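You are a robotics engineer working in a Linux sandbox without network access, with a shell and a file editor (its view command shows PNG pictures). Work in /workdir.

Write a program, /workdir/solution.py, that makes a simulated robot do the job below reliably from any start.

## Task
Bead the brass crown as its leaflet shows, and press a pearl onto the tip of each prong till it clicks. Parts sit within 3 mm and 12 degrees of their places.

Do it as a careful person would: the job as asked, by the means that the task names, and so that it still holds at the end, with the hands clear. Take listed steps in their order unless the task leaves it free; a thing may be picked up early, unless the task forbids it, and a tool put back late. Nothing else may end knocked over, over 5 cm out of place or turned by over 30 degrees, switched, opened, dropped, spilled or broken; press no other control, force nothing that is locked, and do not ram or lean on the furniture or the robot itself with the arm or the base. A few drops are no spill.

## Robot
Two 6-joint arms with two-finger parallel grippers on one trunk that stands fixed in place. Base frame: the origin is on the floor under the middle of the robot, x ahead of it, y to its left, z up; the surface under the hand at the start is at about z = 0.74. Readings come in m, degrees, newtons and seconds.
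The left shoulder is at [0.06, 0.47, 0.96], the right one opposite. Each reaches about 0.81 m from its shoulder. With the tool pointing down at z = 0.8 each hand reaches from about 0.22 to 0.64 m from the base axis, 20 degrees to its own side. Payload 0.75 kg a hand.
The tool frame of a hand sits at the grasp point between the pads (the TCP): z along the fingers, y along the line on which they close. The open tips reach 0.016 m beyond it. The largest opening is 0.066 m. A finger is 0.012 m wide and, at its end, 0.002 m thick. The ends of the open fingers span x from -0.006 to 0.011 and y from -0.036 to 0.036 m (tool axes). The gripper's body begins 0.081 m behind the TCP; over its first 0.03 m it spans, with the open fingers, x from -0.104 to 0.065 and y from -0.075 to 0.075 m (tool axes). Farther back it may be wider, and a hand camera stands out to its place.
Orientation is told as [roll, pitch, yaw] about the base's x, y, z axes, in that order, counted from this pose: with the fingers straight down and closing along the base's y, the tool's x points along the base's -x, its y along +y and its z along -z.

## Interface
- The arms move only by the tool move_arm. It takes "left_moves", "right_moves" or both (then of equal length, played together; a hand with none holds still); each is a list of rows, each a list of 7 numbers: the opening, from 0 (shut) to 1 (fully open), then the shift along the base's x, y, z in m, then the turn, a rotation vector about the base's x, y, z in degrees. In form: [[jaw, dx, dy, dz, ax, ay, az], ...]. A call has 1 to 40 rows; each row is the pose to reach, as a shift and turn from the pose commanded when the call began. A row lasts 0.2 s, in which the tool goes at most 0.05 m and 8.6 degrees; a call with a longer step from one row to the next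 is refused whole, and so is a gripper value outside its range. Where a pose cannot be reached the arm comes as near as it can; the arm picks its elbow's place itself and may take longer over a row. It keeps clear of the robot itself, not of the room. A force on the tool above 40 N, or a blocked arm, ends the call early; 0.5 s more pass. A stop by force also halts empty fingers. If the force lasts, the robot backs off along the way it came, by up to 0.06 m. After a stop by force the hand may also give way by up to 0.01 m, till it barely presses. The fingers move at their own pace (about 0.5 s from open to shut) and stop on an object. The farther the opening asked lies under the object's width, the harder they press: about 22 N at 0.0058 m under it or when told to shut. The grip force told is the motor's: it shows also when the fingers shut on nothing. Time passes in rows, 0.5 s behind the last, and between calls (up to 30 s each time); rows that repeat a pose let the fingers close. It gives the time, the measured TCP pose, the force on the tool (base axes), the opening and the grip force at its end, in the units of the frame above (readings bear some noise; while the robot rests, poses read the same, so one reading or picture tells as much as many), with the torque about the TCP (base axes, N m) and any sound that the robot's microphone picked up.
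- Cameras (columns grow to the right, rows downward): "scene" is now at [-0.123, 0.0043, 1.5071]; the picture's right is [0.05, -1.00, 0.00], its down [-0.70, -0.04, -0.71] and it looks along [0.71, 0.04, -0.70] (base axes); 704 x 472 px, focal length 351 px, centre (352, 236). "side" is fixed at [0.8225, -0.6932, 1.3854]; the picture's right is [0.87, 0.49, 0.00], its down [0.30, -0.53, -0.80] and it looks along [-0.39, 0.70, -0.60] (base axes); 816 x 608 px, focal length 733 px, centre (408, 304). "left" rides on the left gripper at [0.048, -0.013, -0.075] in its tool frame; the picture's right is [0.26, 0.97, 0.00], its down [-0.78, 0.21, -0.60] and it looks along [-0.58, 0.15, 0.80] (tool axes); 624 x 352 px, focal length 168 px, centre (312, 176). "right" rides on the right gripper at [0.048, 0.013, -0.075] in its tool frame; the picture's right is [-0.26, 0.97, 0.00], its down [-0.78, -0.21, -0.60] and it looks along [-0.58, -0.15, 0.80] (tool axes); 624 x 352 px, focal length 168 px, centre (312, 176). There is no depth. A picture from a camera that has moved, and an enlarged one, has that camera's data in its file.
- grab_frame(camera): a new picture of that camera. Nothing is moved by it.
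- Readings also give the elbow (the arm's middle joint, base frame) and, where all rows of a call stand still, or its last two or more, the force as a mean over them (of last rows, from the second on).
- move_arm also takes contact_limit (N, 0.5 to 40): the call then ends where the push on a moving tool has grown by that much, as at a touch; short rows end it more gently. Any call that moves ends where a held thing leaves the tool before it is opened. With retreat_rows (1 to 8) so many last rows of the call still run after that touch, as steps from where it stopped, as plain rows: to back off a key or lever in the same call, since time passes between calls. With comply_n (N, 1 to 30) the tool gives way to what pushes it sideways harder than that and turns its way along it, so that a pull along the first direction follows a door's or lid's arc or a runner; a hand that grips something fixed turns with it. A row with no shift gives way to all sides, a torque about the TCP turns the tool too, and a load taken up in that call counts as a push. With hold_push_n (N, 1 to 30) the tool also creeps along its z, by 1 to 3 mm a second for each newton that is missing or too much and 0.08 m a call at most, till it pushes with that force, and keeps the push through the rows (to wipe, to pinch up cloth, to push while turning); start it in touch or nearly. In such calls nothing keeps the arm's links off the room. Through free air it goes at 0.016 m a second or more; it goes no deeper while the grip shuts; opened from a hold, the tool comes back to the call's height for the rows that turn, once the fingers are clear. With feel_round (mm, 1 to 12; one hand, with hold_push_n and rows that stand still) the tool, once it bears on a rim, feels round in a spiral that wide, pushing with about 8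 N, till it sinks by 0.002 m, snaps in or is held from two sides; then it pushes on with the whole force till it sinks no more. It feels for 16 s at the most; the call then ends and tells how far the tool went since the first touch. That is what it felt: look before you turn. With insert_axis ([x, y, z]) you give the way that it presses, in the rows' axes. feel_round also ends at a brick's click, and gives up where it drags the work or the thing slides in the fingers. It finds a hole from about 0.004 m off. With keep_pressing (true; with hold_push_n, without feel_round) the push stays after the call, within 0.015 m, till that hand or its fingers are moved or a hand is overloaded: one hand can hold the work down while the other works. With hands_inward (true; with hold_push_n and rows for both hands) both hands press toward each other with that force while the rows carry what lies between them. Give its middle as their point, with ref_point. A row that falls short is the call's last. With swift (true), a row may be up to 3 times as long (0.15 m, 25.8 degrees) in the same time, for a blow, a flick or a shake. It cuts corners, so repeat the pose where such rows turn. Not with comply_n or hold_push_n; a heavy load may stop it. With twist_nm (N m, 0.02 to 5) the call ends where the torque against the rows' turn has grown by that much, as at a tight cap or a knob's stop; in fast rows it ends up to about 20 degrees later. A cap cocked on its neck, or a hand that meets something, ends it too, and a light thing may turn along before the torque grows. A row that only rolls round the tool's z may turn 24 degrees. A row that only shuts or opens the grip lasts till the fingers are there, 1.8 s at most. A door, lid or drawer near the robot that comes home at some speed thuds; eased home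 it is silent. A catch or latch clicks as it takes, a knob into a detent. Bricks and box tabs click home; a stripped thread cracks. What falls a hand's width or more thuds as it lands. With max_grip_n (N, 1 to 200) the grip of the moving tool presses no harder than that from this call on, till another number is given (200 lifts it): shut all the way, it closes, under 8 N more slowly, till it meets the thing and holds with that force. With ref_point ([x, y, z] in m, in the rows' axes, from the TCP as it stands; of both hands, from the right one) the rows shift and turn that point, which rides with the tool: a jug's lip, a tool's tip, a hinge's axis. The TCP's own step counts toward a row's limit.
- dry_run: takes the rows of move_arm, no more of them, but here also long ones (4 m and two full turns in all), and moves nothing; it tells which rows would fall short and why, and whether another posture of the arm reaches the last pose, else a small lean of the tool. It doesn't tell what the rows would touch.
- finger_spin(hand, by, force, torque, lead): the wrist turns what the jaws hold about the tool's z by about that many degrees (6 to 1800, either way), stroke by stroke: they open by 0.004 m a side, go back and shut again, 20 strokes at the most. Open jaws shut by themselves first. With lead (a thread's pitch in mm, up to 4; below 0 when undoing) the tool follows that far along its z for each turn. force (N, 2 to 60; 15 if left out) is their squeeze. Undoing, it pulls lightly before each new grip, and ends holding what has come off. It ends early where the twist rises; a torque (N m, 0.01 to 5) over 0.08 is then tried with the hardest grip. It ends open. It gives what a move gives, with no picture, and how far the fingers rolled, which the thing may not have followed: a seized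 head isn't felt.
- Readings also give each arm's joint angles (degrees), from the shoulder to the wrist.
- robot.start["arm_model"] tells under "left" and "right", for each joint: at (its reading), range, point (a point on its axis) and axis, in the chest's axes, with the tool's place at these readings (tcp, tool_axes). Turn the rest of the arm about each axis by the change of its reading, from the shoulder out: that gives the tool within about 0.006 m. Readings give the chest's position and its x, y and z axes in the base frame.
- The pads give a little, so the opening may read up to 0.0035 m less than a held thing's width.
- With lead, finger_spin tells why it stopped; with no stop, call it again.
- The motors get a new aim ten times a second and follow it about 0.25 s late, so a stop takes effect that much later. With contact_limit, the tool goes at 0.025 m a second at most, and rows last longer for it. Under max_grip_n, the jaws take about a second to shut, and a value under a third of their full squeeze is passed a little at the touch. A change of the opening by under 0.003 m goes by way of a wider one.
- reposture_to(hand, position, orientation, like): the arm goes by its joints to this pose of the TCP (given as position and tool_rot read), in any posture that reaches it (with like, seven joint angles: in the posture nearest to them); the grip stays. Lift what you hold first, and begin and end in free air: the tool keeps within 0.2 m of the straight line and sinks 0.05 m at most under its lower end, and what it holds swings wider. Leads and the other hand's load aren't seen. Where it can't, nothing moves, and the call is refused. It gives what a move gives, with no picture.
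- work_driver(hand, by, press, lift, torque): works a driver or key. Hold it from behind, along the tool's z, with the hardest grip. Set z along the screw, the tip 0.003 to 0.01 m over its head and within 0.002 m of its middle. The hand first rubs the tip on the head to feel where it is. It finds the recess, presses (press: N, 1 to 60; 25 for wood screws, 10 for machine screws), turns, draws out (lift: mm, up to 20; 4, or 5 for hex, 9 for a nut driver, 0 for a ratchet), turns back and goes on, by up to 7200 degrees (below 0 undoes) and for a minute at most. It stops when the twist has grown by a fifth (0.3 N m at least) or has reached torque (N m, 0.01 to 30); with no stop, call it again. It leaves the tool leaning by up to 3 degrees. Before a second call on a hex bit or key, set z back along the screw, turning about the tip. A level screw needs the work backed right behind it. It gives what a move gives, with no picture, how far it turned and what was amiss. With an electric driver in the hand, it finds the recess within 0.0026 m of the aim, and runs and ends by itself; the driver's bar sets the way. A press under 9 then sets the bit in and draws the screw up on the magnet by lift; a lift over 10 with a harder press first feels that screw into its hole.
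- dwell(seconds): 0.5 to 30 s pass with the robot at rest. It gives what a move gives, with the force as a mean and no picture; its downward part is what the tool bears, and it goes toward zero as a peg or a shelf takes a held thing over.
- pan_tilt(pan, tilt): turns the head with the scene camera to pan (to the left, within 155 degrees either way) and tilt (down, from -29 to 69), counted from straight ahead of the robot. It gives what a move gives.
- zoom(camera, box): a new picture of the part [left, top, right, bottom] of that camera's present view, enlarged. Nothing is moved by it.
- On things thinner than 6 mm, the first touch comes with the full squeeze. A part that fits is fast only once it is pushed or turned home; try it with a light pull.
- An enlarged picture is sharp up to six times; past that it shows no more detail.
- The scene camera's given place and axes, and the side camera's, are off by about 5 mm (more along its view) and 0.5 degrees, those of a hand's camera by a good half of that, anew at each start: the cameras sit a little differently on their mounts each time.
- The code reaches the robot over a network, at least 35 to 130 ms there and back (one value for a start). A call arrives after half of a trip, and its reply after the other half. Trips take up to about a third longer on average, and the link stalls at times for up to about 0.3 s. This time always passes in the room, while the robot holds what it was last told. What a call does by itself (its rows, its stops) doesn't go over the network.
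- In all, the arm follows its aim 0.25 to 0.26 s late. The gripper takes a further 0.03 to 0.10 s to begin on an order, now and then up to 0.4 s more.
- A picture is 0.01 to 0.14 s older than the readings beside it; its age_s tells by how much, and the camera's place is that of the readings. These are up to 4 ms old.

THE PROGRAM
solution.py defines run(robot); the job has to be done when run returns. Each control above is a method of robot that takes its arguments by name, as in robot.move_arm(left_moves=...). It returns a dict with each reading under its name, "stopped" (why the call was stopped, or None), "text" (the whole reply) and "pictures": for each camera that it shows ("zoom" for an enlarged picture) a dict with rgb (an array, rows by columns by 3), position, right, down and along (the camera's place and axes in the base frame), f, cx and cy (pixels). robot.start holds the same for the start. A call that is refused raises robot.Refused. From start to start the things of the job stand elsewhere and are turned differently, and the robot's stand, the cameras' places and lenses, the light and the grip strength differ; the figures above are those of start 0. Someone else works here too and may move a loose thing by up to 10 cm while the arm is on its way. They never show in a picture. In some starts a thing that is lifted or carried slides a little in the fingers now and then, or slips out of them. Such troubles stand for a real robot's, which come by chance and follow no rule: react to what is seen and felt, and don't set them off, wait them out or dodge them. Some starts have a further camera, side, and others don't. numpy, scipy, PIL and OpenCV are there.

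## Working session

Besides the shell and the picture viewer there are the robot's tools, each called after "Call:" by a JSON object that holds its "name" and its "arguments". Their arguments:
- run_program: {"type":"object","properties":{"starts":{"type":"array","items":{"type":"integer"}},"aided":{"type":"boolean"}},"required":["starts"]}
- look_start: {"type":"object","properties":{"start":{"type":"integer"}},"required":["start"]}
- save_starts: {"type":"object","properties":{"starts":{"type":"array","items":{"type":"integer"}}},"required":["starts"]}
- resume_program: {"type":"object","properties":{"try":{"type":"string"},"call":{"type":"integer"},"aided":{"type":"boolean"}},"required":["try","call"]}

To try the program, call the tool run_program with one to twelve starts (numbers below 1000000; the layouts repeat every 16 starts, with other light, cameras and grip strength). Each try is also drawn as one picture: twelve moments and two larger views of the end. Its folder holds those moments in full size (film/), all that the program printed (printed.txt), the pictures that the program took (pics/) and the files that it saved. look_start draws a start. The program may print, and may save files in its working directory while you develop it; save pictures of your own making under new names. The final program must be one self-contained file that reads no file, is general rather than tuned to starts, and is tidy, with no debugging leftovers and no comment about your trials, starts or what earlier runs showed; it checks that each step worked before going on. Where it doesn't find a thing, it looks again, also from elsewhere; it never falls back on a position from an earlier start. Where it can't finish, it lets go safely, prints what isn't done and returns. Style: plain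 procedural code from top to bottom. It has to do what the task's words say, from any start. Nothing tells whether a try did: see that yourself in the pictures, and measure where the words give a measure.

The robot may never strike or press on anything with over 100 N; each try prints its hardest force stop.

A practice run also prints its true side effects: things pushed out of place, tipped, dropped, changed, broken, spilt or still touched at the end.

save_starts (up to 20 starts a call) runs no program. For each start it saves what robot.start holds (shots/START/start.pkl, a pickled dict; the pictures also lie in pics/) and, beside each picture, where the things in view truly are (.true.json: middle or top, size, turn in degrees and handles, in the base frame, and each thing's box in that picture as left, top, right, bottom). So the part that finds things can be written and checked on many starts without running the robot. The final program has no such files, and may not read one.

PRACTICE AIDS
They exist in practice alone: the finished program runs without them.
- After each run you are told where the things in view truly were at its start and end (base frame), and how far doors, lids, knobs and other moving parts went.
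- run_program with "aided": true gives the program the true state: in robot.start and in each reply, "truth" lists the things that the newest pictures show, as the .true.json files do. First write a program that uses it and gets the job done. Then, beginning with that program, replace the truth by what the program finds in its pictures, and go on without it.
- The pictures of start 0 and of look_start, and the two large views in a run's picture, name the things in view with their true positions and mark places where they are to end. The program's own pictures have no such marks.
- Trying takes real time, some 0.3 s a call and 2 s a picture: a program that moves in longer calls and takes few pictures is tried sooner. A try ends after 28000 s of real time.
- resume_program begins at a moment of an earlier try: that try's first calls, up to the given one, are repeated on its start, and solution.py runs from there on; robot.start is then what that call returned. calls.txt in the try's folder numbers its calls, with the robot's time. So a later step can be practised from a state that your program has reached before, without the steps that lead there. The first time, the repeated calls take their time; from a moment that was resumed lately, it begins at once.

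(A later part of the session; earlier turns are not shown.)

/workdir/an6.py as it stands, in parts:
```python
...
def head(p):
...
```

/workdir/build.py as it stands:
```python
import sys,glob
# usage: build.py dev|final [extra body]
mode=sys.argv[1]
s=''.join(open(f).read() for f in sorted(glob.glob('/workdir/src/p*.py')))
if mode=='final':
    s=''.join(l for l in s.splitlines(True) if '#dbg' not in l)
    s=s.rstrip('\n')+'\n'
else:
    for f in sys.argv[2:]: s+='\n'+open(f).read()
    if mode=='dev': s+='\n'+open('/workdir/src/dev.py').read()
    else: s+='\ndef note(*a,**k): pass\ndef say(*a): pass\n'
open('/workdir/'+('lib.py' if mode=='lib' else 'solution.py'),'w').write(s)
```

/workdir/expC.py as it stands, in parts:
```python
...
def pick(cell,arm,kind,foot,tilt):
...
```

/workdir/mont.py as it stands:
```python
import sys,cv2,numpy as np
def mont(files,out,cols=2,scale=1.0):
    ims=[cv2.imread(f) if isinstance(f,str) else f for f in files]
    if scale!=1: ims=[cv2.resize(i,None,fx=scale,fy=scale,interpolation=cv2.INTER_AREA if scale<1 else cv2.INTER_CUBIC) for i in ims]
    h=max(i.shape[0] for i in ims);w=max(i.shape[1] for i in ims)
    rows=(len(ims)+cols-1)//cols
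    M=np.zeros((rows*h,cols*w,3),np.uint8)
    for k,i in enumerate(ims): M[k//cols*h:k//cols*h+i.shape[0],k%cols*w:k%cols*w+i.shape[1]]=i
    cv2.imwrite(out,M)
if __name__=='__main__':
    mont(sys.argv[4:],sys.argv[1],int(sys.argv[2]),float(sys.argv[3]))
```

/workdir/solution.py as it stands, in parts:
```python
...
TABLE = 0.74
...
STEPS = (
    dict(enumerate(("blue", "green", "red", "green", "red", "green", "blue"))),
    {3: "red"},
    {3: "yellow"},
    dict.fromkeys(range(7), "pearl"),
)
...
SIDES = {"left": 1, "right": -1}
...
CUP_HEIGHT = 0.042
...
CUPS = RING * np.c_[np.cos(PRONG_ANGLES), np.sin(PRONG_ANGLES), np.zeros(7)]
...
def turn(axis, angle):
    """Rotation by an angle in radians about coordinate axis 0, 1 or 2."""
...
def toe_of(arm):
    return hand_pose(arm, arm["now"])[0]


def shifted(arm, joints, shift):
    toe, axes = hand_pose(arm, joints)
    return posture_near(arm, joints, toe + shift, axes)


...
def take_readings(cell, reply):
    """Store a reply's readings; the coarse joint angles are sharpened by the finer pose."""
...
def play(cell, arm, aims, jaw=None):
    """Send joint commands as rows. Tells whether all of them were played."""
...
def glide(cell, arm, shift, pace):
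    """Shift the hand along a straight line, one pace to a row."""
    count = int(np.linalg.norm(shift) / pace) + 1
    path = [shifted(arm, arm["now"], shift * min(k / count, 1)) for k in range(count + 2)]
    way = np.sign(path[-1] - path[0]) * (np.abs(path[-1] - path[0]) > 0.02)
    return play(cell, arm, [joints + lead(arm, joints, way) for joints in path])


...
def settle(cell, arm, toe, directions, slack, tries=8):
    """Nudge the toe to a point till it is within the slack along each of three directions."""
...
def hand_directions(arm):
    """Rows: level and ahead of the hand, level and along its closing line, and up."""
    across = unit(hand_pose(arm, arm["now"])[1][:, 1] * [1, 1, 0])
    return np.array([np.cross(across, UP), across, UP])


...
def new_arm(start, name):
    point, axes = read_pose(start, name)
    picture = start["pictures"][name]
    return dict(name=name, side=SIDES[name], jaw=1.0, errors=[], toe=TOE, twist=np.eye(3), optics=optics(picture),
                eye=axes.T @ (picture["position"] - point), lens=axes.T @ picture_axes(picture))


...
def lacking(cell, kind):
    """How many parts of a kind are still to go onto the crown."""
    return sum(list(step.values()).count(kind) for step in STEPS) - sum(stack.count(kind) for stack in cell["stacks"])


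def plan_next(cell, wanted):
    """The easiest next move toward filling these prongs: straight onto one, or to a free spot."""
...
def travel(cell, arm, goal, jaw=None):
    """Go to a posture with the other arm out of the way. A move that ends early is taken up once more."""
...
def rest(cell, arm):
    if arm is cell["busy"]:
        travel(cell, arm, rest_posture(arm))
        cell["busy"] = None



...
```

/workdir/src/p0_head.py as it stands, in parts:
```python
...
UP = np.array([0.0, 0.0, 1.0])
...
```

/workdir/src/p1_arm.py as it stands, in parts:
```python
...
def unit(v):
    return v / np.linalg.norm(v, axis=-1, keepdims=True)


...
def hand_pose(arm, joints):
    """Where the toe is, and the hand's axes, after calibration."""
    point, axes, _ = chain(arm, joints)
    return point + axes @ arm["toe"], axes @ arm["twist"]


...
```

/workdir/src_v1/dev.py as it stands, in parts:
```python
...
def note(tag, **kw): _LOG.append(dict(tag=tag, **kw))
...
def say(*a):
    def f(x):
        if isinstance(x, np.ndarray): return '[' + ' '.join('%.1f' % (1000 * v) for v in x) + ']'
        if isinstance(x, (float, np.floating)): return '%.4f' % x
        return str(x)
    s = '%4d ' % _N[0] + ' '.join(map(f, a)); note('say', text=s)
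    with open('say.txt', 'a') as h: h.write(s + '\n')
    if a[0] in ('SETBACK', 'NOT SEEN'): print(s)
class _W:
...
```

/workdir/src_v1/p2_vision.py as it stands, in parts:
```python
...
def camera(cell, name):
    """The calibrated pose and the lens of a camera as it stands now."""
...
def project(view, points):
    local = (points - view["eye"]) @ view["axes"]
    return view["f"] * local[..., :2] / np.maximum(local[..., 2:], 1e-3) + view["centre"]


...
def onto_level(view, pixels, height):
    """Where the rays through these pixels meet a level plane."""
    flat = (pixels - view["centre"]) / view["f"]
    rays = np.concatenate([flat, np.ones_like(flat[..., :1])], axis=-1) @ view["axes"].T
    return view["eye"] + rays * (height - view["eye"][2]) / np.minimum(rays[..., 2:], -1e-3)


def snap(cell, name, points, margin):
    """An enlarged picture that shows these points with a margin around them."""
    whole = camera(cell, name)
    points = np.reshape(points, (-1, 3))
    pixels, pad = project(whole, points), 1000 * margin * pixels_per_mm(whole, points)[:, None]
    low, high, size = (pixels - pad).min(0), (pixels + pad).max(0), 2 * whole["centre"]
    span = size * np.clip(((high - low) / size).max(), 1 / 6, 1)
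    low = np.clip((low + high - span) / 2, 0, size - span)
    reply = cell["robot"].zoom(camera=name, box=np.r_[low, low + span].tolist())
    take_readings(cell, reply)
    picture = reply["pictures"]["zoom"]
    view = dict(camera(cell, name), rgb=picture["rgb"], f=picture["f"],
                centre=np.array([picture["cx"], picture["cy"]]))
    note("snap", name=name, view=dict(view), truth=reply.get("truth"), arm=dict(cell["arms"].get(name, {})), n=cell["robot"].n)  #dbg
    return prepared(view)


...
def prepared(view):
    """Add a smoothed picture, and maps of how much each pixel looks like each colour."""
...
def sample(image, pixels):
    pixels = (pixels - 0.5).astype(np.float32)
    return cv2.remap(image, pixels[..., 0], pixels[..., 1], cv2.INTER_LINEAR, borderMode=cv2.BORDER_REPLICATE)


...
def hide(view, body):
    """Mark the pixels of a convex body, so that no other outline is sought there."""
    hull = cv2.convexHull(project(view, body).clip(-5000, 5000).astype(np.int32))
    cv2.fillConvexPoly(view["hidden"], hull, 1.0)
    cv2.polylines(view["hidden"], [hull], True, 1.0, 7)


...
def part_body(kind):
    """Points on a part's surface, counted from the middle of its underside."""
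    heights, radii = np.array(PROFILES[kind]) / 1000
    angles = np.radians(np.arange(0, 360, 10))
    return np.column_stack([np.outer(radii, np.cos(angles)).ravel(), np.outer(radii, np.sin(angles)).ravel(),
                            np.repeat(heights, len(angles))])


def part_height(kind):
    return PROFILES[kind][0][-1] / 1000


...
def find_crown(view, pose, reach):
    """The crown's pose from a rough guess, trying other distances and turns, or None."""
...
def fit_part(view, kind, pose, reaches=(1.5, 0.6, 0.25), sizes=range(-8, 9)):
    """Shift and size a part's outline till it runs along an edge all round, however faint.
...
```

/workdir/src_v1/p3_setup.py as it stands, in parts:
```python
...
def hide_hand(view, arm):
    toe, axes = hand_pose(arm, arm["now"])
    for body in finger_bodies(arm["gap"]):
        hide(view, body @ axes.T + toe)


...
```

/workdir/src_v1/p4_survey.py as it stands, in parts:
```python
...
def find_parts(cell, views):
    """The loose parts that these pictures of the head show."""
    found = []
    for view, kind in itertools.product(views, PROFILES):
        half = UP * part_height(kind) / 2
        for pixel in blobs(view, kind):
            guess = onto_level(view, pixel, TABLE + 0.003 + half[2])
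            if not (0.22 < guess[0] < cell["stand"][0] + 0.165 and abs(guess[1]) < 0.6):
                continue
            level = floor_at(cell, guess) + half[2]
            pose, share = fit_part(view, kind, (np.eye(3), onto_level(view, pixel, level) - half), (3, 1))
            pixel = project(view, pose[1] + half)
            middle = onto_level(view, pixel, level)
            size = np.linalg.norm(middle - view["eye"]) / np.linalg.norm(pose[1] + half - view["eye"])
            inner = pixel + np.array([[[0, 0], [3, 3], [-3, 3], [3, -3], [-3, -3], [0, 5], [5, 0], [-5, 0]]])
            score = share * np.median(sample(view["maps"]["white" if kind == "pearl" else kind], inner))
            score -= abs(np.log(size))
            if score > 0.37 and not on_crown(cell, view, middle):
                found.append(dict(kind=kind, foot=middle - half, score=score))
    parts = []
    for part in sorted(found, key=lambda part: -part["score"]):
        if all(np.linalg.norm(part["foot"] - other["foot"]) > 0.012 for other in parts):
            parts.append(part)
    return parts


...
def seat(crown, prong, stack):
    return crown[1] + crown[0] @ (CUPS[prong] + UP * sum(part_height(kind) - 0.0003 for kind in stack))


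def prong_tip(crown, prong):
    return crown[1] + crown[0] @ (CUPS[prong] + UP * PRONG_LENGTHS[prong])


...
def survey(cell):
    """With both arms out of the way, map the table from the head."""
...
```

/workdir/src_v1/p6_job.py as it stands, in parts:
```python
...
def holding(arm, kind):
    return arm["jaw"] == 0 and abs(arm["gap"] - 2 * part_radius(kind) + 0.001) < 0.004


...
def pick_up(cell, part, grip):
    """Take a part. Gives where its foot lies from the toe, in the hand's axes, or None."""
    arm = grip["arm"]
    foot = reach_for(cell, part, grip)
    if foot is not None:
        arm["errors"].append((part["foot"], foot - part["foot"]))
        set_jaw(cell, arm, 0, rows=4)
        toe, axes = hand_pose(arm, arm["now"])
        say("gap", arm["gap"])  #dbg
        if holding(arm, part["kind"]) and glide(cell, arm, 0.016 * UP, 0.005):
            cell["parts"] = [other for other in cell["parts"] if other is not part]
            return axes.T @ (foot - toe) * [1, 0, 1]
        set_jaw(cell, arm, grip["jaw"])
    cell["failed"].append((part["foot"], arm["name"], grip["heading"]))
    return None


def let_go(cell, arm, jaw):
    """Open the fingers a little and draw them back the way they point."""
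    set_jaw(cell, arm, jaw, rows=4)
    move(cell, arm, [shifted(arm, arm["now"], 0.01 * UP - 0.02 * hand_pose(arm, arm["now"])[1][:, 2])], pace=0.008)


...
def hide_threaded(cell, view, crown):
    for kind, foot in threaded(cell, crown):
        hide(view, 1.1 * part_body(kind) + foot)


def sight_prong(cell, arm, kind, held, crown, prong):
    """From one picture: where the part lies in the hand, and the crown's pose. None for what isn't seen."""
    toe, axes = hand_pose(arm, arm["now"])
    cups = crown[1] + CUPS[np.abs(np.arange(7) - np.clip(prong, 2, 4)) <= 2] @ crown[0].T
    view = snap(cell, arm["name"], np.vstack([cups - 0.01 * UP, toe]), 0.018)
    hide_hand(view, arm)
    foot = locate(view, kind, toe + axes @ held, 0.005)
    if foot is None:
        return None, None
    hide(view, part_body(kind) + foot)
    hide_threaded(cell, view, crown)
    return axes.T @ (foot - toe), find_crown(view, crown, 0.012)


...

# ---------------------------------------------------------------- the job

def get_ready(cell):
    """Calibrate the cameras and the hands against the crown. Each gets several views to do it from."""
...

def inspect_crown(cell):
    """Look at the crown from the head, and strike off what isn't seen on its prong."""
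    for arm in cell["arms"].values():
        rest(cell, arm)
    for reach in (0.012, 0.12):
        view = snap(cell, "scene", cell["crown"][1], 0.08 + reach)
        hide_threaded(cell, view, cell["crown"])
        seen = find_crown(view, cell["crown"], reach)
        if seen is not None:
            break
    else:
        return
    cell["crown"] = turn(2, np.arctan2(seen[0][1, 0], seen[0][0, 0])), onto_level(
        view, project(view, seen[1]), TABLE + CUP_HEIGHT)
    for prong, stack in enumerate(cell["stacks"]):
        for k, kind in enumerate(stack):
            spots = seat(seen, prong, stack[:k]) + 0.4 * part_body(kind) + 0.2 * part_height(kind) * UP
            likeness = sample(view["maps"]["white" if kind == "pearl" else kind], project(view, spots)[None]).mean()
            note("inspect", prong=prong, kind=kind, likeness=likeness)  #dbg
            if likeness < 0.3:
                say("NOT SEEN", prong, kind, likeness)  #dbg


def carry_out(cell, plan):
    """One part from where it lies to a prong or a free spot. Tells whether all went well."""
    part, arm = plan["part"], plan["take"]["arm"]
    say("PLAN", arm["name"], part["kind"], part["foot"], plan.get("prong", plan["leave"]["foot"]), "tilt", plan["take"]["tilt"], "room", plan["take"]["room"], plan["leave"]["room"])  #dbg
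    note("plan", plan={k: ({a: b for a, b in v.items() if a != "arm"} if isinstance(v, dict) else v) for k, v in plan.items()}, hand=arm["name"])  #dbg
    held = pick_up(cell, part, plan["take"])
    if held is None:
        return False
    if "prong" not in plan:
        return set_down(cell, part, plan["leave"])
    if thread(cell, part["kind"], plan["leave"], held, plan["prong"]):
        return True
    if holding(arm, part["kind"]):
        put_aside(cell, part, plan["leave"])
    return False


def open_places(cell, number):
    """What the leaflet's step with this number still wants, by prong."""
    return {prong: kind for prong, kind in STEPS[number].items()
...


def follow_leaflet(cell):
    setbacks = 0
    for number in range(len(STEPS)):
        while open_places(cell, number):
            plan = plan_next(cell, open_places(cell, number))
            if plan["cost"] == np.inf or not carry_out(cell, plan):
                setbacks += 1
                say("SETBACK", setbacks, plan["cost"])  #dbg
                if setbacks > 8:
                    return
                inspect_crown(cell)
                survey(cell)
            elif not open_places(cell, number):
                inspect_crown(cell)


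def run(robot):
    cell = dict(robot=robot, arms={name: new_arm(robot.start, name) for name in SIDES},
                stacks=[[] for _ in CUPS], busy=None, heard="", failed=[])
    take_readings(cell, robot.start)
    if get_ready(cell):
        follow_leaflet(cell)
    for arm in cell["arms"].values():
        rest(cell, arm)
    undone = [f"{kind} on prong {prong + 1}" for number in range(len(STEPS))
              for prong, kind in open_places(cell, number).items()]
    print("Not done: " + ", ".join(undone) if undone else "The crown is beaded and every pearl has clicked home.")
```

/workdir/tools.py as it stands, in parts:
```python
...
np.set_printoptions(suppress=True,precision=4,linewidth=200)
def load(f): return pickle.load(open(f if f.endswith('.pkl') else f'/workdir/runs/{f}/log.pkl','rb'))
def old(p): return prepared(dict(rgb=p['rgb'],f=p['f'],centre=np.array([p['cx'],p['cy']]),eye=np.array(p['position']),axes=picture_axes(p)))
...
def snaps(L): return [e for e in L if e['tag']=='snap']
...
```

View /workdir/pics/m1.png

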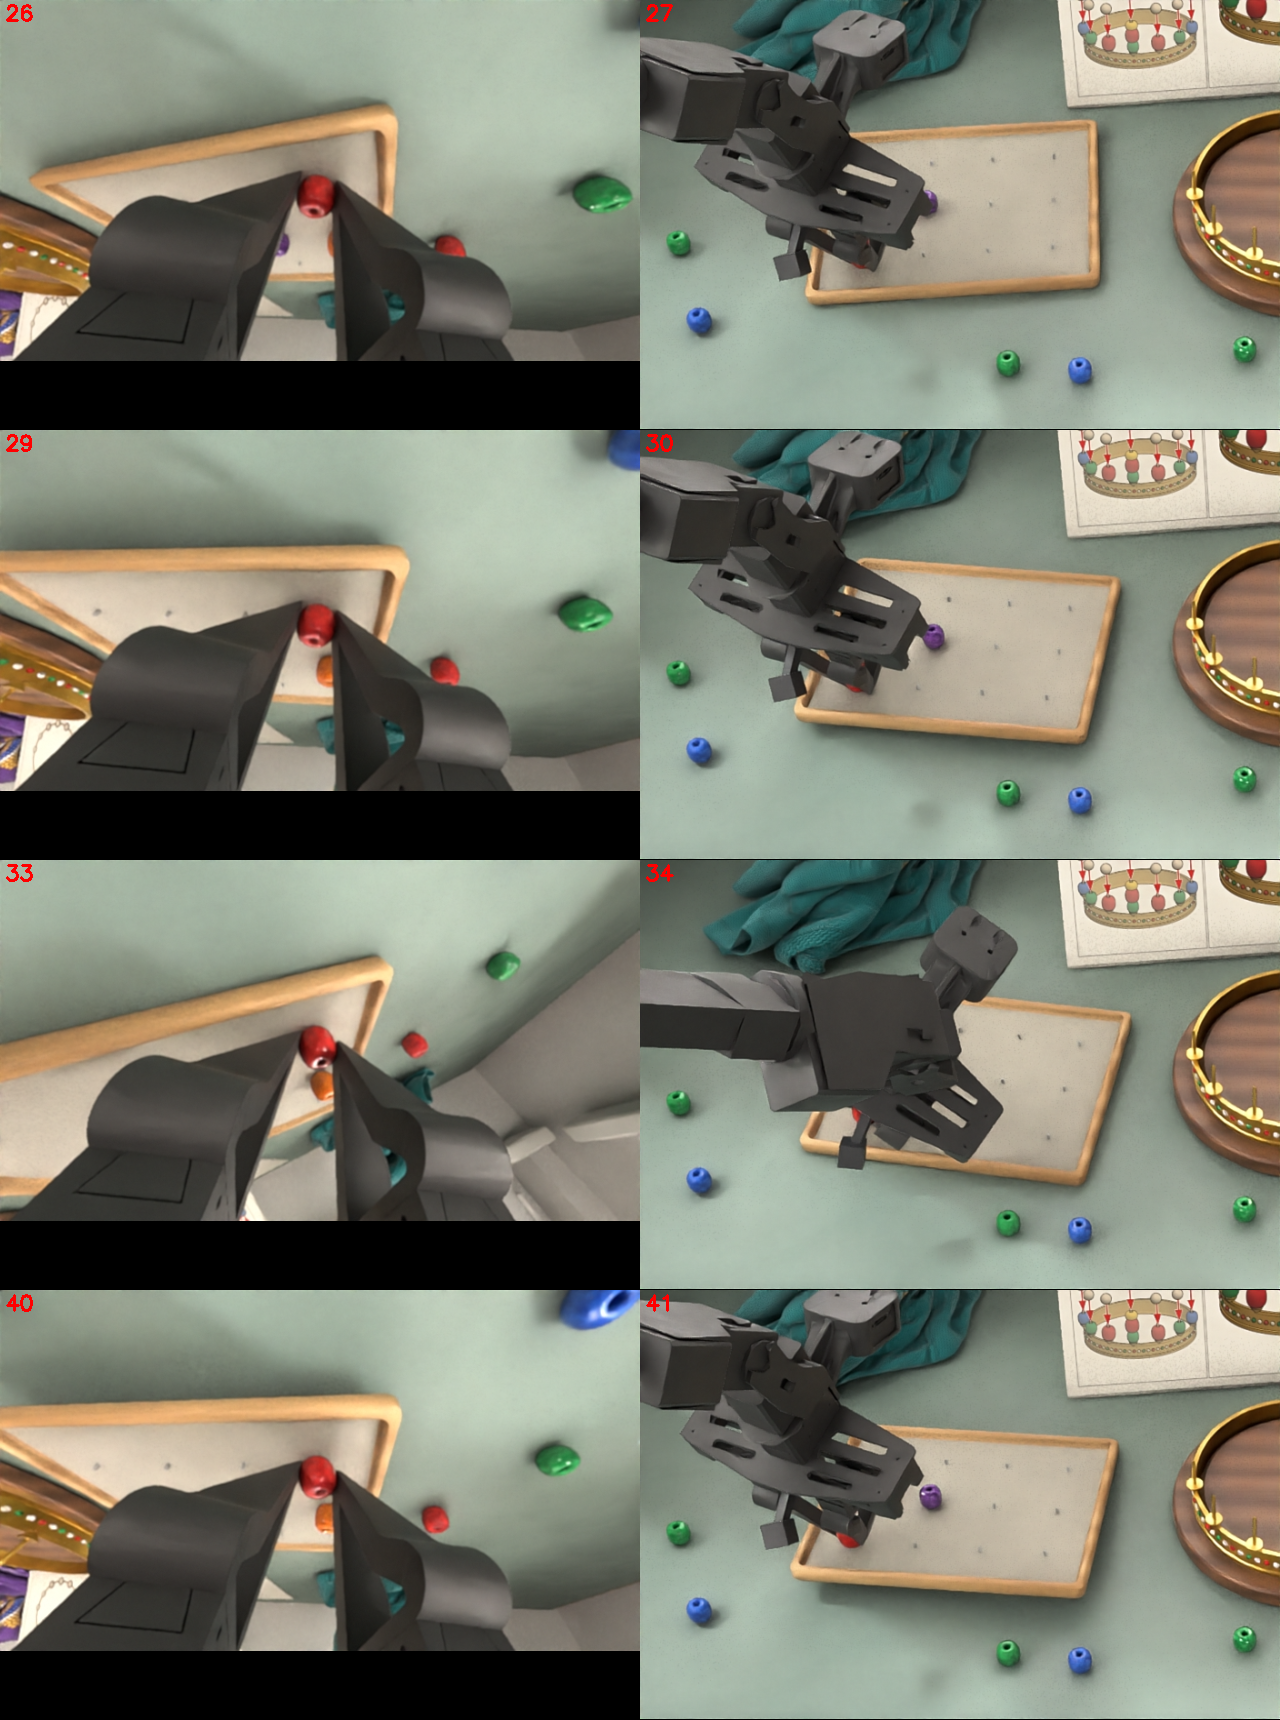

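View /workdir/pics/m.png

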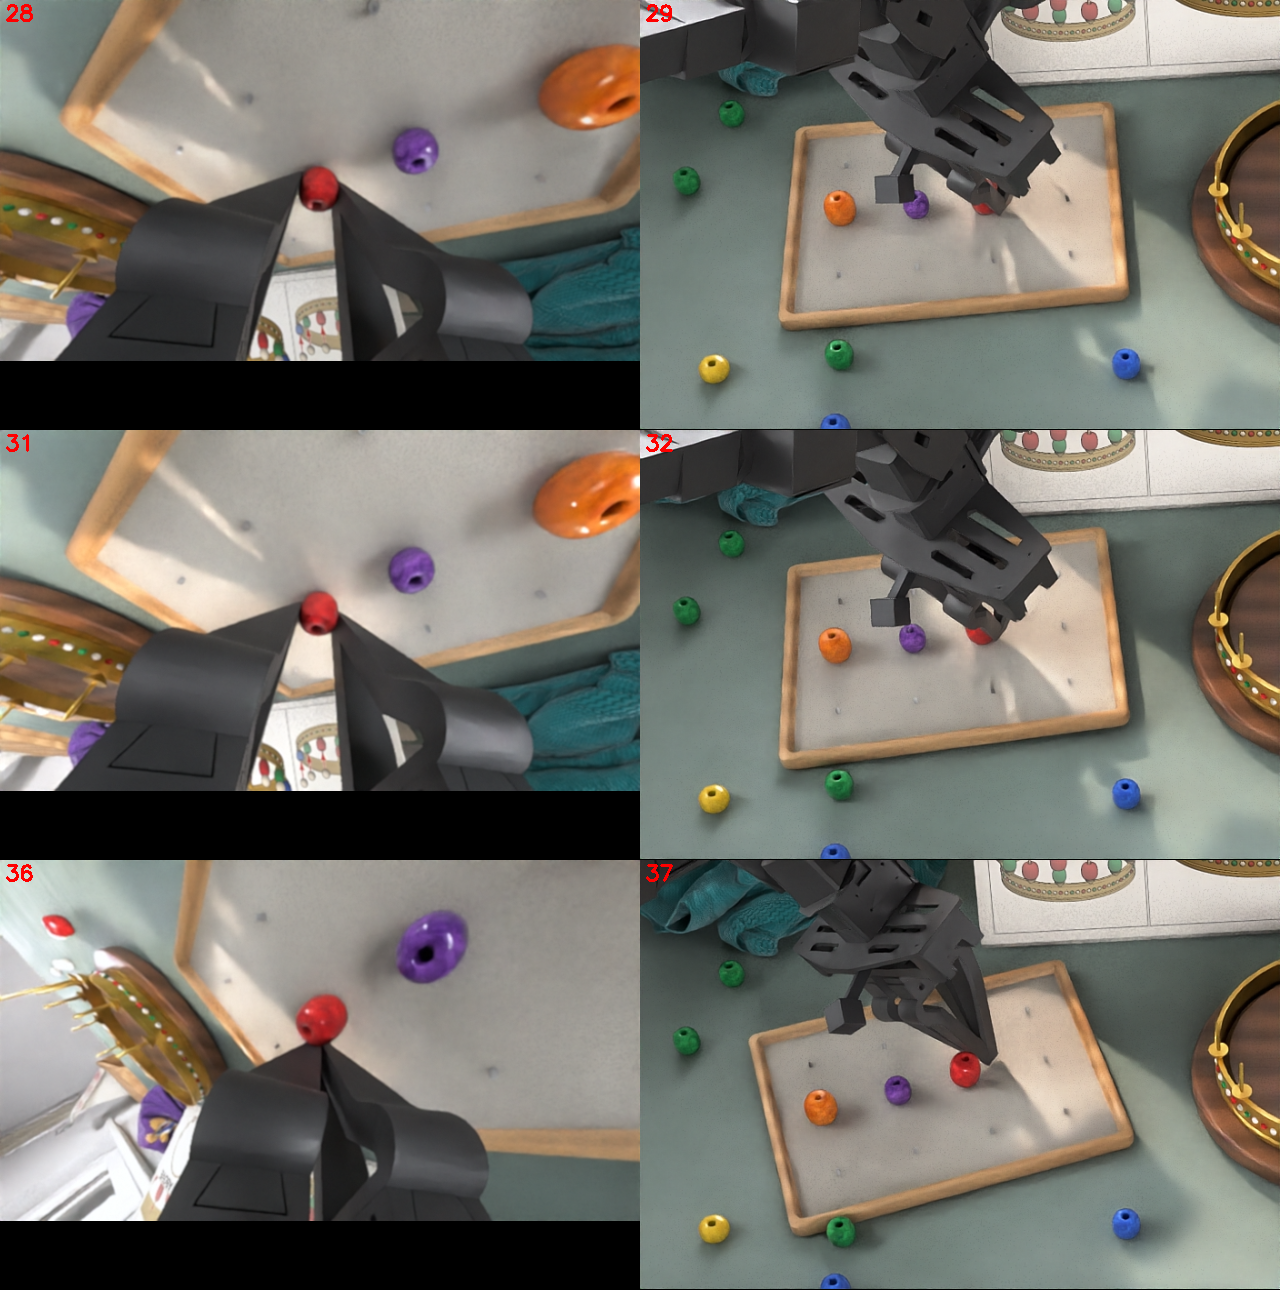

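```bash
cd /workdir; python3 build.py lib; cat > t25.py <<'E'
# prong-based depth against the shift seen by fixed-depth tracking
from tools import *
import sys
rows=[]
for r in sys.argv[1:]:
    L=load(r)
    for i,e in enumerate(L):
        if e['tag']=='plan': P=e['plan'];held=None;done=False
        if e['tag']=='snap': s=e
        if e['tag']=='locate':
            loc=e
            if held is None: pick=(s,e)
        if e['tag']=='crownfit': cr=e['pose']
        if e['tag']=='play': now=e['now']
        if e['tag']=='say':
            w=e['text'].split()
            if w[1]=='gap':
                arm=s['arm'];v=prepared(dict(pick[0]['view']));hide_hand(v,pick[0]['arm']);kind=pick[1]['kind']
                foot=fit_part(v,kind,(np.eye(3),pick[1]['foot']))[0][1]
                toe,ax=hand_pose(arm,now);held=ax.T@(foot-toe)*[1,0,1];z0=toe[2]-foot[2]
            if w[1]=='lowered' and 'held' in w and not done:
                v=prepared(dict(s['view']));toe,ax=hand_pose(s['arm'],s['arm']['now']);f=toe+ax@held
                p,sh=fit_part(v,kind,(np.eye(3),f),(3,1,.3),(0,))
                hh=part_height(kind)/2*UP;c=p[1]+hh;u=unit(c-v['eye']);tip=prong_tip(cr,P['prong'])
                t=np.linalg.lstsq(np.c_[u,-cr[0][:,2]],tip-c,rcond=None)[0];z=(c+t[0]*u-hh-tip)[2]
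                up=(p[1]-f)@unit(UP-u*(u@UP));side=(c+t[0]*u-tip-t[1]*cr[0][:,2])@unit(np.cross(u,UP))
                print(r[-7:],s['n'],s['name'][0],'%-6s'%kind,P['prong'],'up %.1f depth %.1f z %.1f zfixed %.1f side %.1f share %.2f'%(up*1000,t[0]*1000,z*1000,(p[1]-tip)[2]*1000,side*1000,sh))
                if z<-.004 and abs(t[0])<.004: rows.append((up*1000,t[0]*1000));done=True
R=np.array(rows);print(len(R),R.mean(0),R.std(0),np.polyfit(R[:,0],R[:,1],1),np.corrcoef(R.T)[0,1])
E
python3 t25.py 013_start0 013_start4 014_start0 014_start3 014_start12 014_start14 2>&1 | tail -75
```

```text
_start0 41 l green  3 up 0.5 depth -0.3 z -5.9 zfixed -6.0 side -0.3 share 0.51
_start0 60 l green  1 up 0.5 depth 0.1 z -6.0 zfixed -5.9 side -0.0 share 0.50
_start0 88 l blue   0 up 0.3 depth 0.7 z -4.9 zfixed -4.7 side 0.2 share 0.54
_start0 110 l red    2 up 1.0 depth -0.4 z -6.7 zfixed -6.9 side -0.0 share 0.53
_start0 128 r red    4 up -0.0 depth -1.5 z -0.3 zfixed -0.8 side 0.0 share 0.53
_start0 133 r red    4 up 0.0 depth 0.9 z -7.3 zfixed -7.0 side -0.3 share 0.51
_start0 158 r blue   6 up 0.1 depth 0.3 z -7.3 zfixed -7.2 side -0.2 share 0.65
_start0 200 r green  5 up 1.8 depth -0.5 z -7.2 zfixed -7.4 side -0.6 share 0.57
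_start3 37 l green  3 up 1.3 depth 2.6 z -1.6 zfixed -0.5 side 0.6 share 0.49
_start3 50 l green  3 up 1.4 depth 5.3 z -2.8 zfixed -0.6 side -0.9 share 0.47
_start3 58 l green  3 up 1.3 depth 1.0 z -2.4 zfixed -2.0 side 0.0 share 0.52
_start3 70 l green  3 up 1.4 depth 5.8 z -3.2 zfixed -0.8 side -0.7 share 0.49
_start3 92 l red    2 up 0.3 depth -1.5 z -6.4 zfixed -7.0 side -0.2 share 0.45
_start3 122 l green  1 up 1.5 depth -0.5 z -6.9 zfixed -7.1 side -0.2 share 0.48
_start3 156 l blue   0 up 1.0 depth -0.5 z -4.8 zfixed -5.0 side -0.2 share 0.60
_start3 185 l red    4 up -0.9 depth 0.1 z -5.2 zfixed -5.1 side 0.2 share 0.55
_start3 218 l green  5 up 0.2 depth 9.7 z -7.8 zfixed -2.9 side -1.5 share 0.50
_start3 232 l green  5 up 0.5 depth 9.3 z -6.5 zfixed -1.8 side -0.3 share 0.44
_start3 254 l green  5 up 0.7 depth 1.8 z -1.6 zfixed -0.8 side 1.1 share 0.48
_start3 264 l green  5 up 0.5 depth 14.1 z -12.3 zfixed -5.0 side -1.4 share 0.51
_start3 271 l green  5 up 0.3 depth 0.6 z -2.9 zfixed -2.7 side 0.4 share 0.51
_start3 297 r green  5 up 0.3 depth -0.8 z -5.0 zfixed -5.3 side -0.0 share 0.50
_start3 335 r blue   6 up 0.0 depth 1.4 z -1.8 zfixed -1.2 side -0.2 share 0.53
_start3 350 r blue   6 up 0.1 depth 1.1 z -2.2 zfixed -1.7 side 0.0 share 0.57
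_start3 365 r blue   6 up 0.2 depth 0.9 z -7.3 zfixed -6.9 side 0.4 share 0.58
_start3 389 l red    3 up 0.5 depth -0.0 z -7.1 zfixed -7.1 side 0.1 share 0.55
_start3 411 l yellow 3 up -0.2 depth 0.6 z -7.5 zfixed -7.3 side -0.3 share 0.48
_start3 441 r pearl  3 up 0.3 depth -0.7 z -6.0 zfixed -6.3 side 0.0 share 0.58
start12 39 l blue   0 up 0.6 depth -0.3 z -7.9 zfixed -8.1 side -0.1 share 0.68
start12 69 l green  3 up 0.5 depth 0.4 z -6.9 zfixed -6.7 side -0.3 share 0.47
start12 102 l green  1 up 0.9 depth 0.4 z -7.4 zfixed -7.2 side -0.2 share 0.52
start12 127 l red    2 up 1.3 depth 0.4 z -7.4 zfixed -7.2 side -0.6 share 0.56
start12 150 l red    4 up -0.4 depth -2.9 z 0.1 zfixed -0.7 side -0.6 share 0.53
start12 157 l red    4 up -0.3 depth -0.1 z -4.3 zfixed -4.3 side -0.3 share 0.65
start12 202 r blue   6 up 1.9 depth -10.4 z -4.4 zfixed -7.7 side 0.5 share 0.49
start12 230 r blue   6 up 1.4 depth -3.7 z 0.1 zfixed -1.1 side 0.7 share 0.51
start12 252 r blue   6 up 1.7 depth -0.3 z -4.2 zfixed -4.3 side 1.4 share 0.56
start12 307 r green  5 up -0.2 depth 0.1 z -5.4 zfixed -5.4 side -0.1 share 0.58
start12 337 l red    3 up 0.2 depth -5.9 z 2.2 zfixed -0.5 side 0.3 share 0.49
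start12 349 l red    3 up -1.0 depth 0.1 z -7.7 zfixed -7.6 side -0.3 share 0.49
start12 372 l yellow 3 up 0.3 depth -0.4 z -7.3 zfixed -7.5 side -0.3 share 0.61
start12 397 r pearl  3 up 0.0 depth -0.5 z -5.7 zfixed -6.0 side -0.1 share 0.59
start12 417 r pearl  4 up -0.0 depth 0.7 z -6.2 zfixed -5.9 side 0.2 share 0.56
start12 438 r pearl  5 up 0.6 depth 0.3 z -5.2 zfixed -5.1 side 0.4 share 0.62
start12 502 l pearl  0 up 1.3 depth -0.2 z -6.2 zfixed -6.3 side -0.4 share 0.67
start12 523 l pearl  1 up 0.2 depth 0.8 z -6.0 zfixed -5.6 side -0.2 share 0.62
start12 543 l pearl  2 up -0.1 depth 0.3 z -6.2 zfixed -6.1 side 0.0 share 0.66
start12 567 r pearl  6 up 1.1 depth 1.3 z -4.5 zfixed -3.9 side 0.1 share 0.56
start14 39 l red    2 up -0.0 depth -2.0 z -1.1 zfixed -1.8 side 0.2 share 0.53
start14 44 l red    2 up 0.1 depth -0.2 z -6.3 zfixed -6.4 side 0.2 share 0.51
start14 66 l blue   0 up 0.5 depth -0.0 z -6.2 zfixed -6.2 side 0.6 share 0.58
start14 101 l green  3 up -0.4 depth 0.2 z -3.5 zfixed -3.4 side -0.1 share 0.50
start14 132 l green  1 up -0.1 depth -4.2 z -0.1 zfixed -1.7 side 0.7 share 0.47
start14 141 l green  1 up -0.0 depth -1.4 z -5.7 zfixed -6.3 side 0.0 share 0.57
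start14 173 l green  5 up 0.5 depth 2.7 z -1.8 zfixed -0.5 side -1.7 share 0.55
start14 202 l red    4 up 0.9 depth 1.7 z -7.6 zfixed -6.9 side -0.0 share 0.49
start14 256 r blue   6 up 0.5 depth 0.1 z -4.7 zfixed -4.7 side 0.2 share 0.57
start14 282 r red    3 up -0.5 depth -3.6 z 1.3 zfixed 0.0 side -0.4 share 0.56
start14 297 r red    3 up -0.6 depth 0.3 z -7.7 zfixed -7.6 side -0.0 share 0.56
start14 322 l yellow 3 up 1.1 depth 2.1 z -1.3 zfixed -0.4 side 0.6 share 0.56
start14 329 l yellow 3 up 1.0 depth 2.2 z -1.3 zfixed -0.3 side 0.0 share 0.55
start14 340 l yellow 3 up 1.1 depth 0.5 z -5.0 zfixed -4.8 side -0.1 share 0.61
start14 420 r pearl  3 up 0.8 depth 1.4 z -0.3 zfixed 0.3 side -2.3 share 0.51
start14 434 r pearl  3 up 0.7 depth 2.6 z -1.6 zfixed -0.5 side -0.7 share 0.51
start14 576 r pearl  3 up 0.1 depth 0.9 z -5.2 zfixed -4.8 side -0.1 share 0.56
start14 598 r pearl  4 up 0.1 depth -0.6 z -6.0 zfixed -6.2 side -0.1 share 0.60
start14 616 r pearl  5 up 1.2 depth -0.6 z -5.6 zfixed -5.8 side -0.2 share 0.63
start14 636 r pearl  6 up 0.5 depth 1.0 z -5.9 zfixed -5.6 side -0.0 share 0.63
start14 697 l pearl  0 up 0.7 depth 7.4 z -4.2 zfixed -1.7 side -0.2 share 0.55
start14 744 l pearl  0 up -0.2 depth 2.5 z -2.1 zfixed -1.3 side -2.3 share 0.61
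start14 836 l pearl  0 up 0.6 depth -0.0 z -5.1 zfixed -5.1 side 0.1 share 0.52
44 [0.4368 0.0601] [0.6091 0.6483] [-0.0732  0.0921] -0.06875365434380387
```

```bash
cd /workdir; python3 - <<'E'
def sub(f,a,b):
    s=open(f).read(); assert s.count(a)==1,(f,a,s.count(a)); open(f,'w').write(s.replace(a,b))
s=open('src/p6_job.py').read()
a=s.index('def sight_prong(');b=s.index('# ---------------------------------------------------------------- the job')
s=s[:a]+'''def sight_prong(cell, arm, load):
    """From one picture, update where the part lies in the hand and where the crown stands."""
    if not holding(arm, load["kind"]):
        return False
    kind, crown = load["kind"], load["crown"]
    toe, axes = hand_pose(arm, arm["now"])
    cups = crown[1] + CUPS[np.abs(np.arange(7) - np.clip(load["prong"], 2, 4)) <= 2] @ crown[0].T
    lens = camera(cell, arm["name"])
    cups = cups[(cups - lens["eye"]) @ lens["axes"][:, 2] > 0.06]
    view = snap(cell, arm["name"], np.vstack([cups - 0.01 * UP, toe]), 0.018)
    (_, foot), share = fit_part(view, kind, (np.eye(3), toe + axes @ load["held"]), (3, 1, 0.3), sizes=(0,))
    note("track", foot=foot, share=share, shift=axes.T @ (foot - toe) - load["held"])  #dbg
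    hide_hand(view, arm)
    hide(view, part_body(kind) + foot)
    hide_threaded(cell, view, crown)
    crown = find_crown(view, crown, 0.012)
    if share < 0.28 or crown is None:
        say("NO SIGHT", share, crown is None)  #dbg
        return False
    load.update(held=axes.T @ (foot - toe), crown=crown)
    return True


def from_tip(arm, load):
    """How far the held part's foot is ahead of its prong's tip, beside it and above it."""
    toe, axes = hand_pose(arm, arm["now"])
    return hand_directions(arm) @ (toe + axes @ load["held"] - prong_tip(load["crown"], load["prong"]))


def line_up(cell, arm, load, ahead):
    """Bring the held part over its prong's tip by sight, so far ahead of it."""
    for _ in range(6):
        if not sight_prong(cell, arm, load):
            return False
        say("over", from_tip(arm, load), "held", load["held"])  #dbg
        error, directions = np.array([ahead, 0, 0.003]) - from_tip(arm, load), hand_directions(arm)
        settled = settle(cell, arm, toe_of(arm) + error @ directions, directions, (0.0005, 0.0005, 0.0012))
        if settled and np.linalg.norm(error) < 0.0025:
            say("aligned", from_tip(arm, load))  #dbg
            return True
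    return False


def clicked(cell):
    return "snap" in cell["heard"] or "click" in cell["heard"]


def lower_onto_tip(cell, arm, load):
    """Lower the held part gently. Tells whether the prong's tip is then inside it."""
    for depth in (0.004 if load["kind"] == "pearl" else 0.005, 0.006):
        glide(cell, arm, -UP * (from_tip(arm, load)[2] + depth), 0.002)
        if clicked(cell):
            say("clicked on the way")  #dbg
            return True
        if not sight_prong(cell, arm, load):
            return False
        offset = from_tip(arm, load)
        say("lowered", offset, "held", load["held"])  #dbg
        if offset[2] > -0.0018 or np.linalg.norm(offset[:2]) > 0.003:
            return False
        if offset[2] < -0.0034:
            return True
    return False


def start_on_prong(cell, arm, load):
    """Get the prong's tip into the held part. After a miss, aim a little nearer or farther."""
    for ahead in (0, -0.001, 0.001, -0.002, 0.002):
        if not line_up(cell, arm, load, ahead):
            break
        if lower_onto_tip(cell, arm, load):
            return True
        glide(cell, arm, UP * (0.006 - from_tip(arm, load)[2]), 0.003)
    glide(cell, arm, 0.012 * UP, 0.003)
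    return False


def press_home(cell, arm, load):
    """Lean on the held pearl a little more each time, till it clicks or is seen to sit at its full depth."""
    step = np.array([0, 0.2, 0, 0, 0, 0])
    for _ in range(5):
        if not clicked(cell):
            play(cell, arm, [arm["aim"] + step * k for k in (1, 2, 2)])
            say("pressed", cell["heard"].strip(), cell["reply"][arm["name"] + "_force"])  #dbg
    if clicked(cell):
        return True
    seen = sight_prong(cell, arm, load)
    say("NO CLICK", seen, from_tip(arm, load), load["held"])  #dbg
    return clicked(cell) or seen and from_tip(arm, load)[2] < -0.0066


def thread(cell, kind, grip, held, prong):
    """Put the held part onto a prong: a bead down to its seat, a pearl till it clicks."""
    arm, tip = grip["arm"], prong_tip(cell["crown"], prong)
    load = dict(kind=kind, held=held, prong=prong, crown=cell["crown"])
    travel(cell, arm, shifted(arm, grip["joints"], tip + 0.012 * UP - grip["foot"]))
    cell["heard"] = ""
    if not start_on_prong(cell, arm, load):
        return False
    if kind != "pearl":
        glide(cell, arm, UP * min(grip["foot"][2] - tip[2] - from_tip(arm, load)[2], -0.003), 0.003)
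    elif not press_home(cell, arm, load):
        cell["unclicked"].append(prong)
    let_go(cell, arm, grip["jaw"])
    cell["stacks"][prong].append(kind)
    return True


'''+s[b:]
a=s.index('def inspect_crown(');b=s.index('def carry_out(')
s=s[:a]+'''def inspect_crown(cell):
    """Find the crown anew from the head. Gives the prongs whose top part isn't seen on them."""
    for arm in cell["arms"].values():
        rest(cell, arm)
    for reach in (0.012, 0.12):
        view = snap(cell, "scene", cell["crown"][1], 0.08 + reach)
        hide_threaded(cell, view, cell["crown"])
        seen = find_crown(view, cell["crown"], reach)
        if seen is not None:
            break
    else:
        return [prong for prong, stack in enumerate(cell["stacks"]) if stack]
    cell["crown"] = turn(2, np.arctan2(seen[0][1, 0], seen[0][0, 0])), onto_level(
        view, project(view, seen[1]), TABLE + CUP_HEIGHT)
    bare = []
    for prong, stack in enumerate(cell["stacks"]):
        for kind in stack[-1:]:
            spots = seat(seen, prong, stack[:-1]) + 0.4 * part_body(kind) + 0.3 * part_height(kind) * UP
            likeness = sample(view["maps"]["white" if kind == "pearl" else kind], project(view, spots)[None]).mean()
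            note("inspect", prong=prong, kind=kind, likeness=likeness)  #dbg
            if likeness < 0.3:
                say("NOT SEEN", prong, kind, likeness)  #dbg
                bare.append(prong)
    return bare


def take_stock(cell):
    """Look over the crown and the table. A part that lies about instead of on its prong is wanted again."""
    bare = inspect_crown(cell)
    survey(cell)
    cell["unseen"] = []
    for prong in bare:
        kind = cell["stacks"][prong][-1]
        if sum(part["kind"] == kind for part in cell["parts"]) > lacking(cell, kind):
            cell["stacks"][prong].pop()
        else:
            cell["unseen"].append(prong)


'''+s[b:]
a=s.index('def follow_leaflet(')
s=s[:a]+'''def follow_leaflet(cell):
    """Work through the steps in their order, taking stock after each step and after each setback."""
    setbacks = 0
    while setbacks <= 12:
        number = next((number for number in range(len(STEPS)) if open_places(cell, number)), None)
        if number is None:
            return
        plan = plan_next(cell, open_places(cell, number))
        went_well = plan["cost"] < np.inf and carry_out(cell, plan)
        setbacks += not went_well
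        if not went_well: say("SETBACK", setbacks, plan["cost"])  #dbg
        if not went_well or not open_places(cell, number):
            take_stock(cell)


def run(robot):
    cell = dict(robot=robot, arms={name: new_arm(robot.start, name) for name in SIDES},
                stacks=[[] for _ in CUPS], busy=None, heard="", failed=[], unseen=[], unclicked=[])
    take_readings(cell, robot.start)
    if get_ready(cell):
        follow_leaflet(cell)
    for arm in cell["arms"].values():
        rest(cell, arm)
    undone = [f"no {kind} on prong {prong + 1}" for number in range(len(STEPS))
              for prong, kind in open_places(cell, number).items()]
    undone += [f"the top part isn't seen on prong {prong + 1}" for prong in cell["unseen"]]
    undone += [f"the pearl on prong {prong + 1} hasn't clicked" for prong in cell["unclicked"]]
    print("Not done: " + "; ".join(undone) if undone else "The crown is beaded and every pearl is pressed home.")
'''
open('src/p6_job.py','w').write(s)
sub('src/p6_job.py','''            cell["parts"] = [other for other in cell["parts"] if other is not part]
''','''            cell["parts"] = [other for other in cell["parts"] if other is not part]
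            snap(cell, arm["name"], toe_of(arm) + 0.006 * UP, 0.016); note("closeup", held=axes.T @ (foot - toe))  #dbg
''')
sub('src/p4_survey.py','if score > 0.37 and','if score > (0.5 if kind == "pearl" else 0.37) and')
sub('src/p2_vision.py','view=dict(view), truth','view=dict(view, rgb=None), truth')
sub('src/dev.py',"('SETBACK', 'NOT SEEN')","('SETBACK', 'NOT SEEN', 'NO CLICK', 'NO SIGHT')")
s=open('tools.py').read()
s=s.replace('''def load(f): return pickle.load(open(f if f.endswith('.pkl') else f'/workdir/runs/{f}/log.pkl','rb'))''','''import glob
class _V(dict):
    pass
def load(f,pics=True):
    L=pickle.load(open(f if f.endswith('.pkl') else f'/workdir/runs/{f}/log.pkl','rb'))
    if not f.endswith('.pkl') and pics:
        Z=sorted(glob.glob(f'/workdir/runs/{f}/pics/*_zoom.png'),key=lambda p:int(p.split('/')[-1].split('_')[0]))
        S=[e for e in L if e['tag']=='snap']
        if S and S[0]['view']['rgb'] is None:
            for e,z in zip(S,Z[len(Z)-len(S):]): e['view']['rgb']=cv2.imread(z)[...,::-1].copy()
    return L''')
open('tools.py','w').write(s)
E
python3 build.py dev; python3 build.py lib; python3 - <<'E'
from tools import *
L=load('015_start5');S=snaps(L);Z=sorted(glob.glob('runs/015_start5/pics/*_zoom.png'));print(len(S),len(Z),[np.abs(cv2.imread(z)[...,::-1].astype(int)-e['view']['rgb']).max() for e,z in zip(S,Z)])
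L=load('014_start12')
for e in L:
    if e['tag']=='plan': P=e['plan']
    if e['tag']=='crownfit' and e['pose'] is not None: cr=e['pose']
    if e['tag']=='snap': s=e
    if e['tag']=='say' and 'aligned' in e['text']:
        v=s['view'];c=cr[1]+CUPS@cr[0].T;print(s['name'],P['prong'],((c-v['eye'])@v['axes'][:,2]*1000).round(),round(v['f']))
E
python3 -m pyflakes solution.py 2>/dev/null | head
```

```text
21 21 [np.int64(0), np.int64(0), np.int64(0), np.int64(0), np.int64(0), np.int64(0), np.int64(0), np.int64(0), np.int64(0), np.int64(0), np.int64(0), np.int64(0), np.int64(0), np.int64(0), np.int64(0), np.int64(0), np.int64(0), np.int64(0), np.int64(0), np.int64(0), np.int64(0)]
left 0 [104.  84.  78.  89. 113. 145. 179.] 315
left 3 [131. 111. 106. 117. 141. 173. 207.] 398
left 3 [132. 113. 109. 120. 144. 177. 210.] 402
left 1 [120. 103. 102. 116. 143. 177. 209.] 472
left 2 [118. 103. 105. 121. 150. 184. 216.] 518
left 4 [ 34.  30.  42.  68. 102. 136. 164.] 199
left 4 [ 34.  30.  42.  69. 103. 137. 164.] 196
right 6 [165. 130.  99.  77.  70.  80. 103.] 292
right 6 [153. 119.  89.  71.  67.  80. 106.] 244
right 6 [137. 104.  77.  62.  63.  80. 108.] 198
right 5 [182. 148. 118.  99.  95. 106. 131.] 424
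left 3 [105.  93.  97. 116. 145. 179. 209.] 356
left 3 [106.  94.  99. 117. 147. 180. 211.] 354
left 3 [101.  90.  94. 114. 144. 178. 209.] 336
right 3 [202. 168. 136. 113. 104. 112. 134.] 390
right 4 [203. 169. 139. 118. 111. 121. 144.] 539
right 5 [185. 151. 122. 102.  98. 109. 134.] 443
left 0 [103.  86.  85. 100. 127. 160. 193.] 363
left 1 [120. 105. 106. 123. 151. 185. 217.] 512
left 2 [116. 103. 105. 123. 152. 186. 217.] 514
right 6 [191. 158. 126. 101.  90.  93. 111.] 372
```

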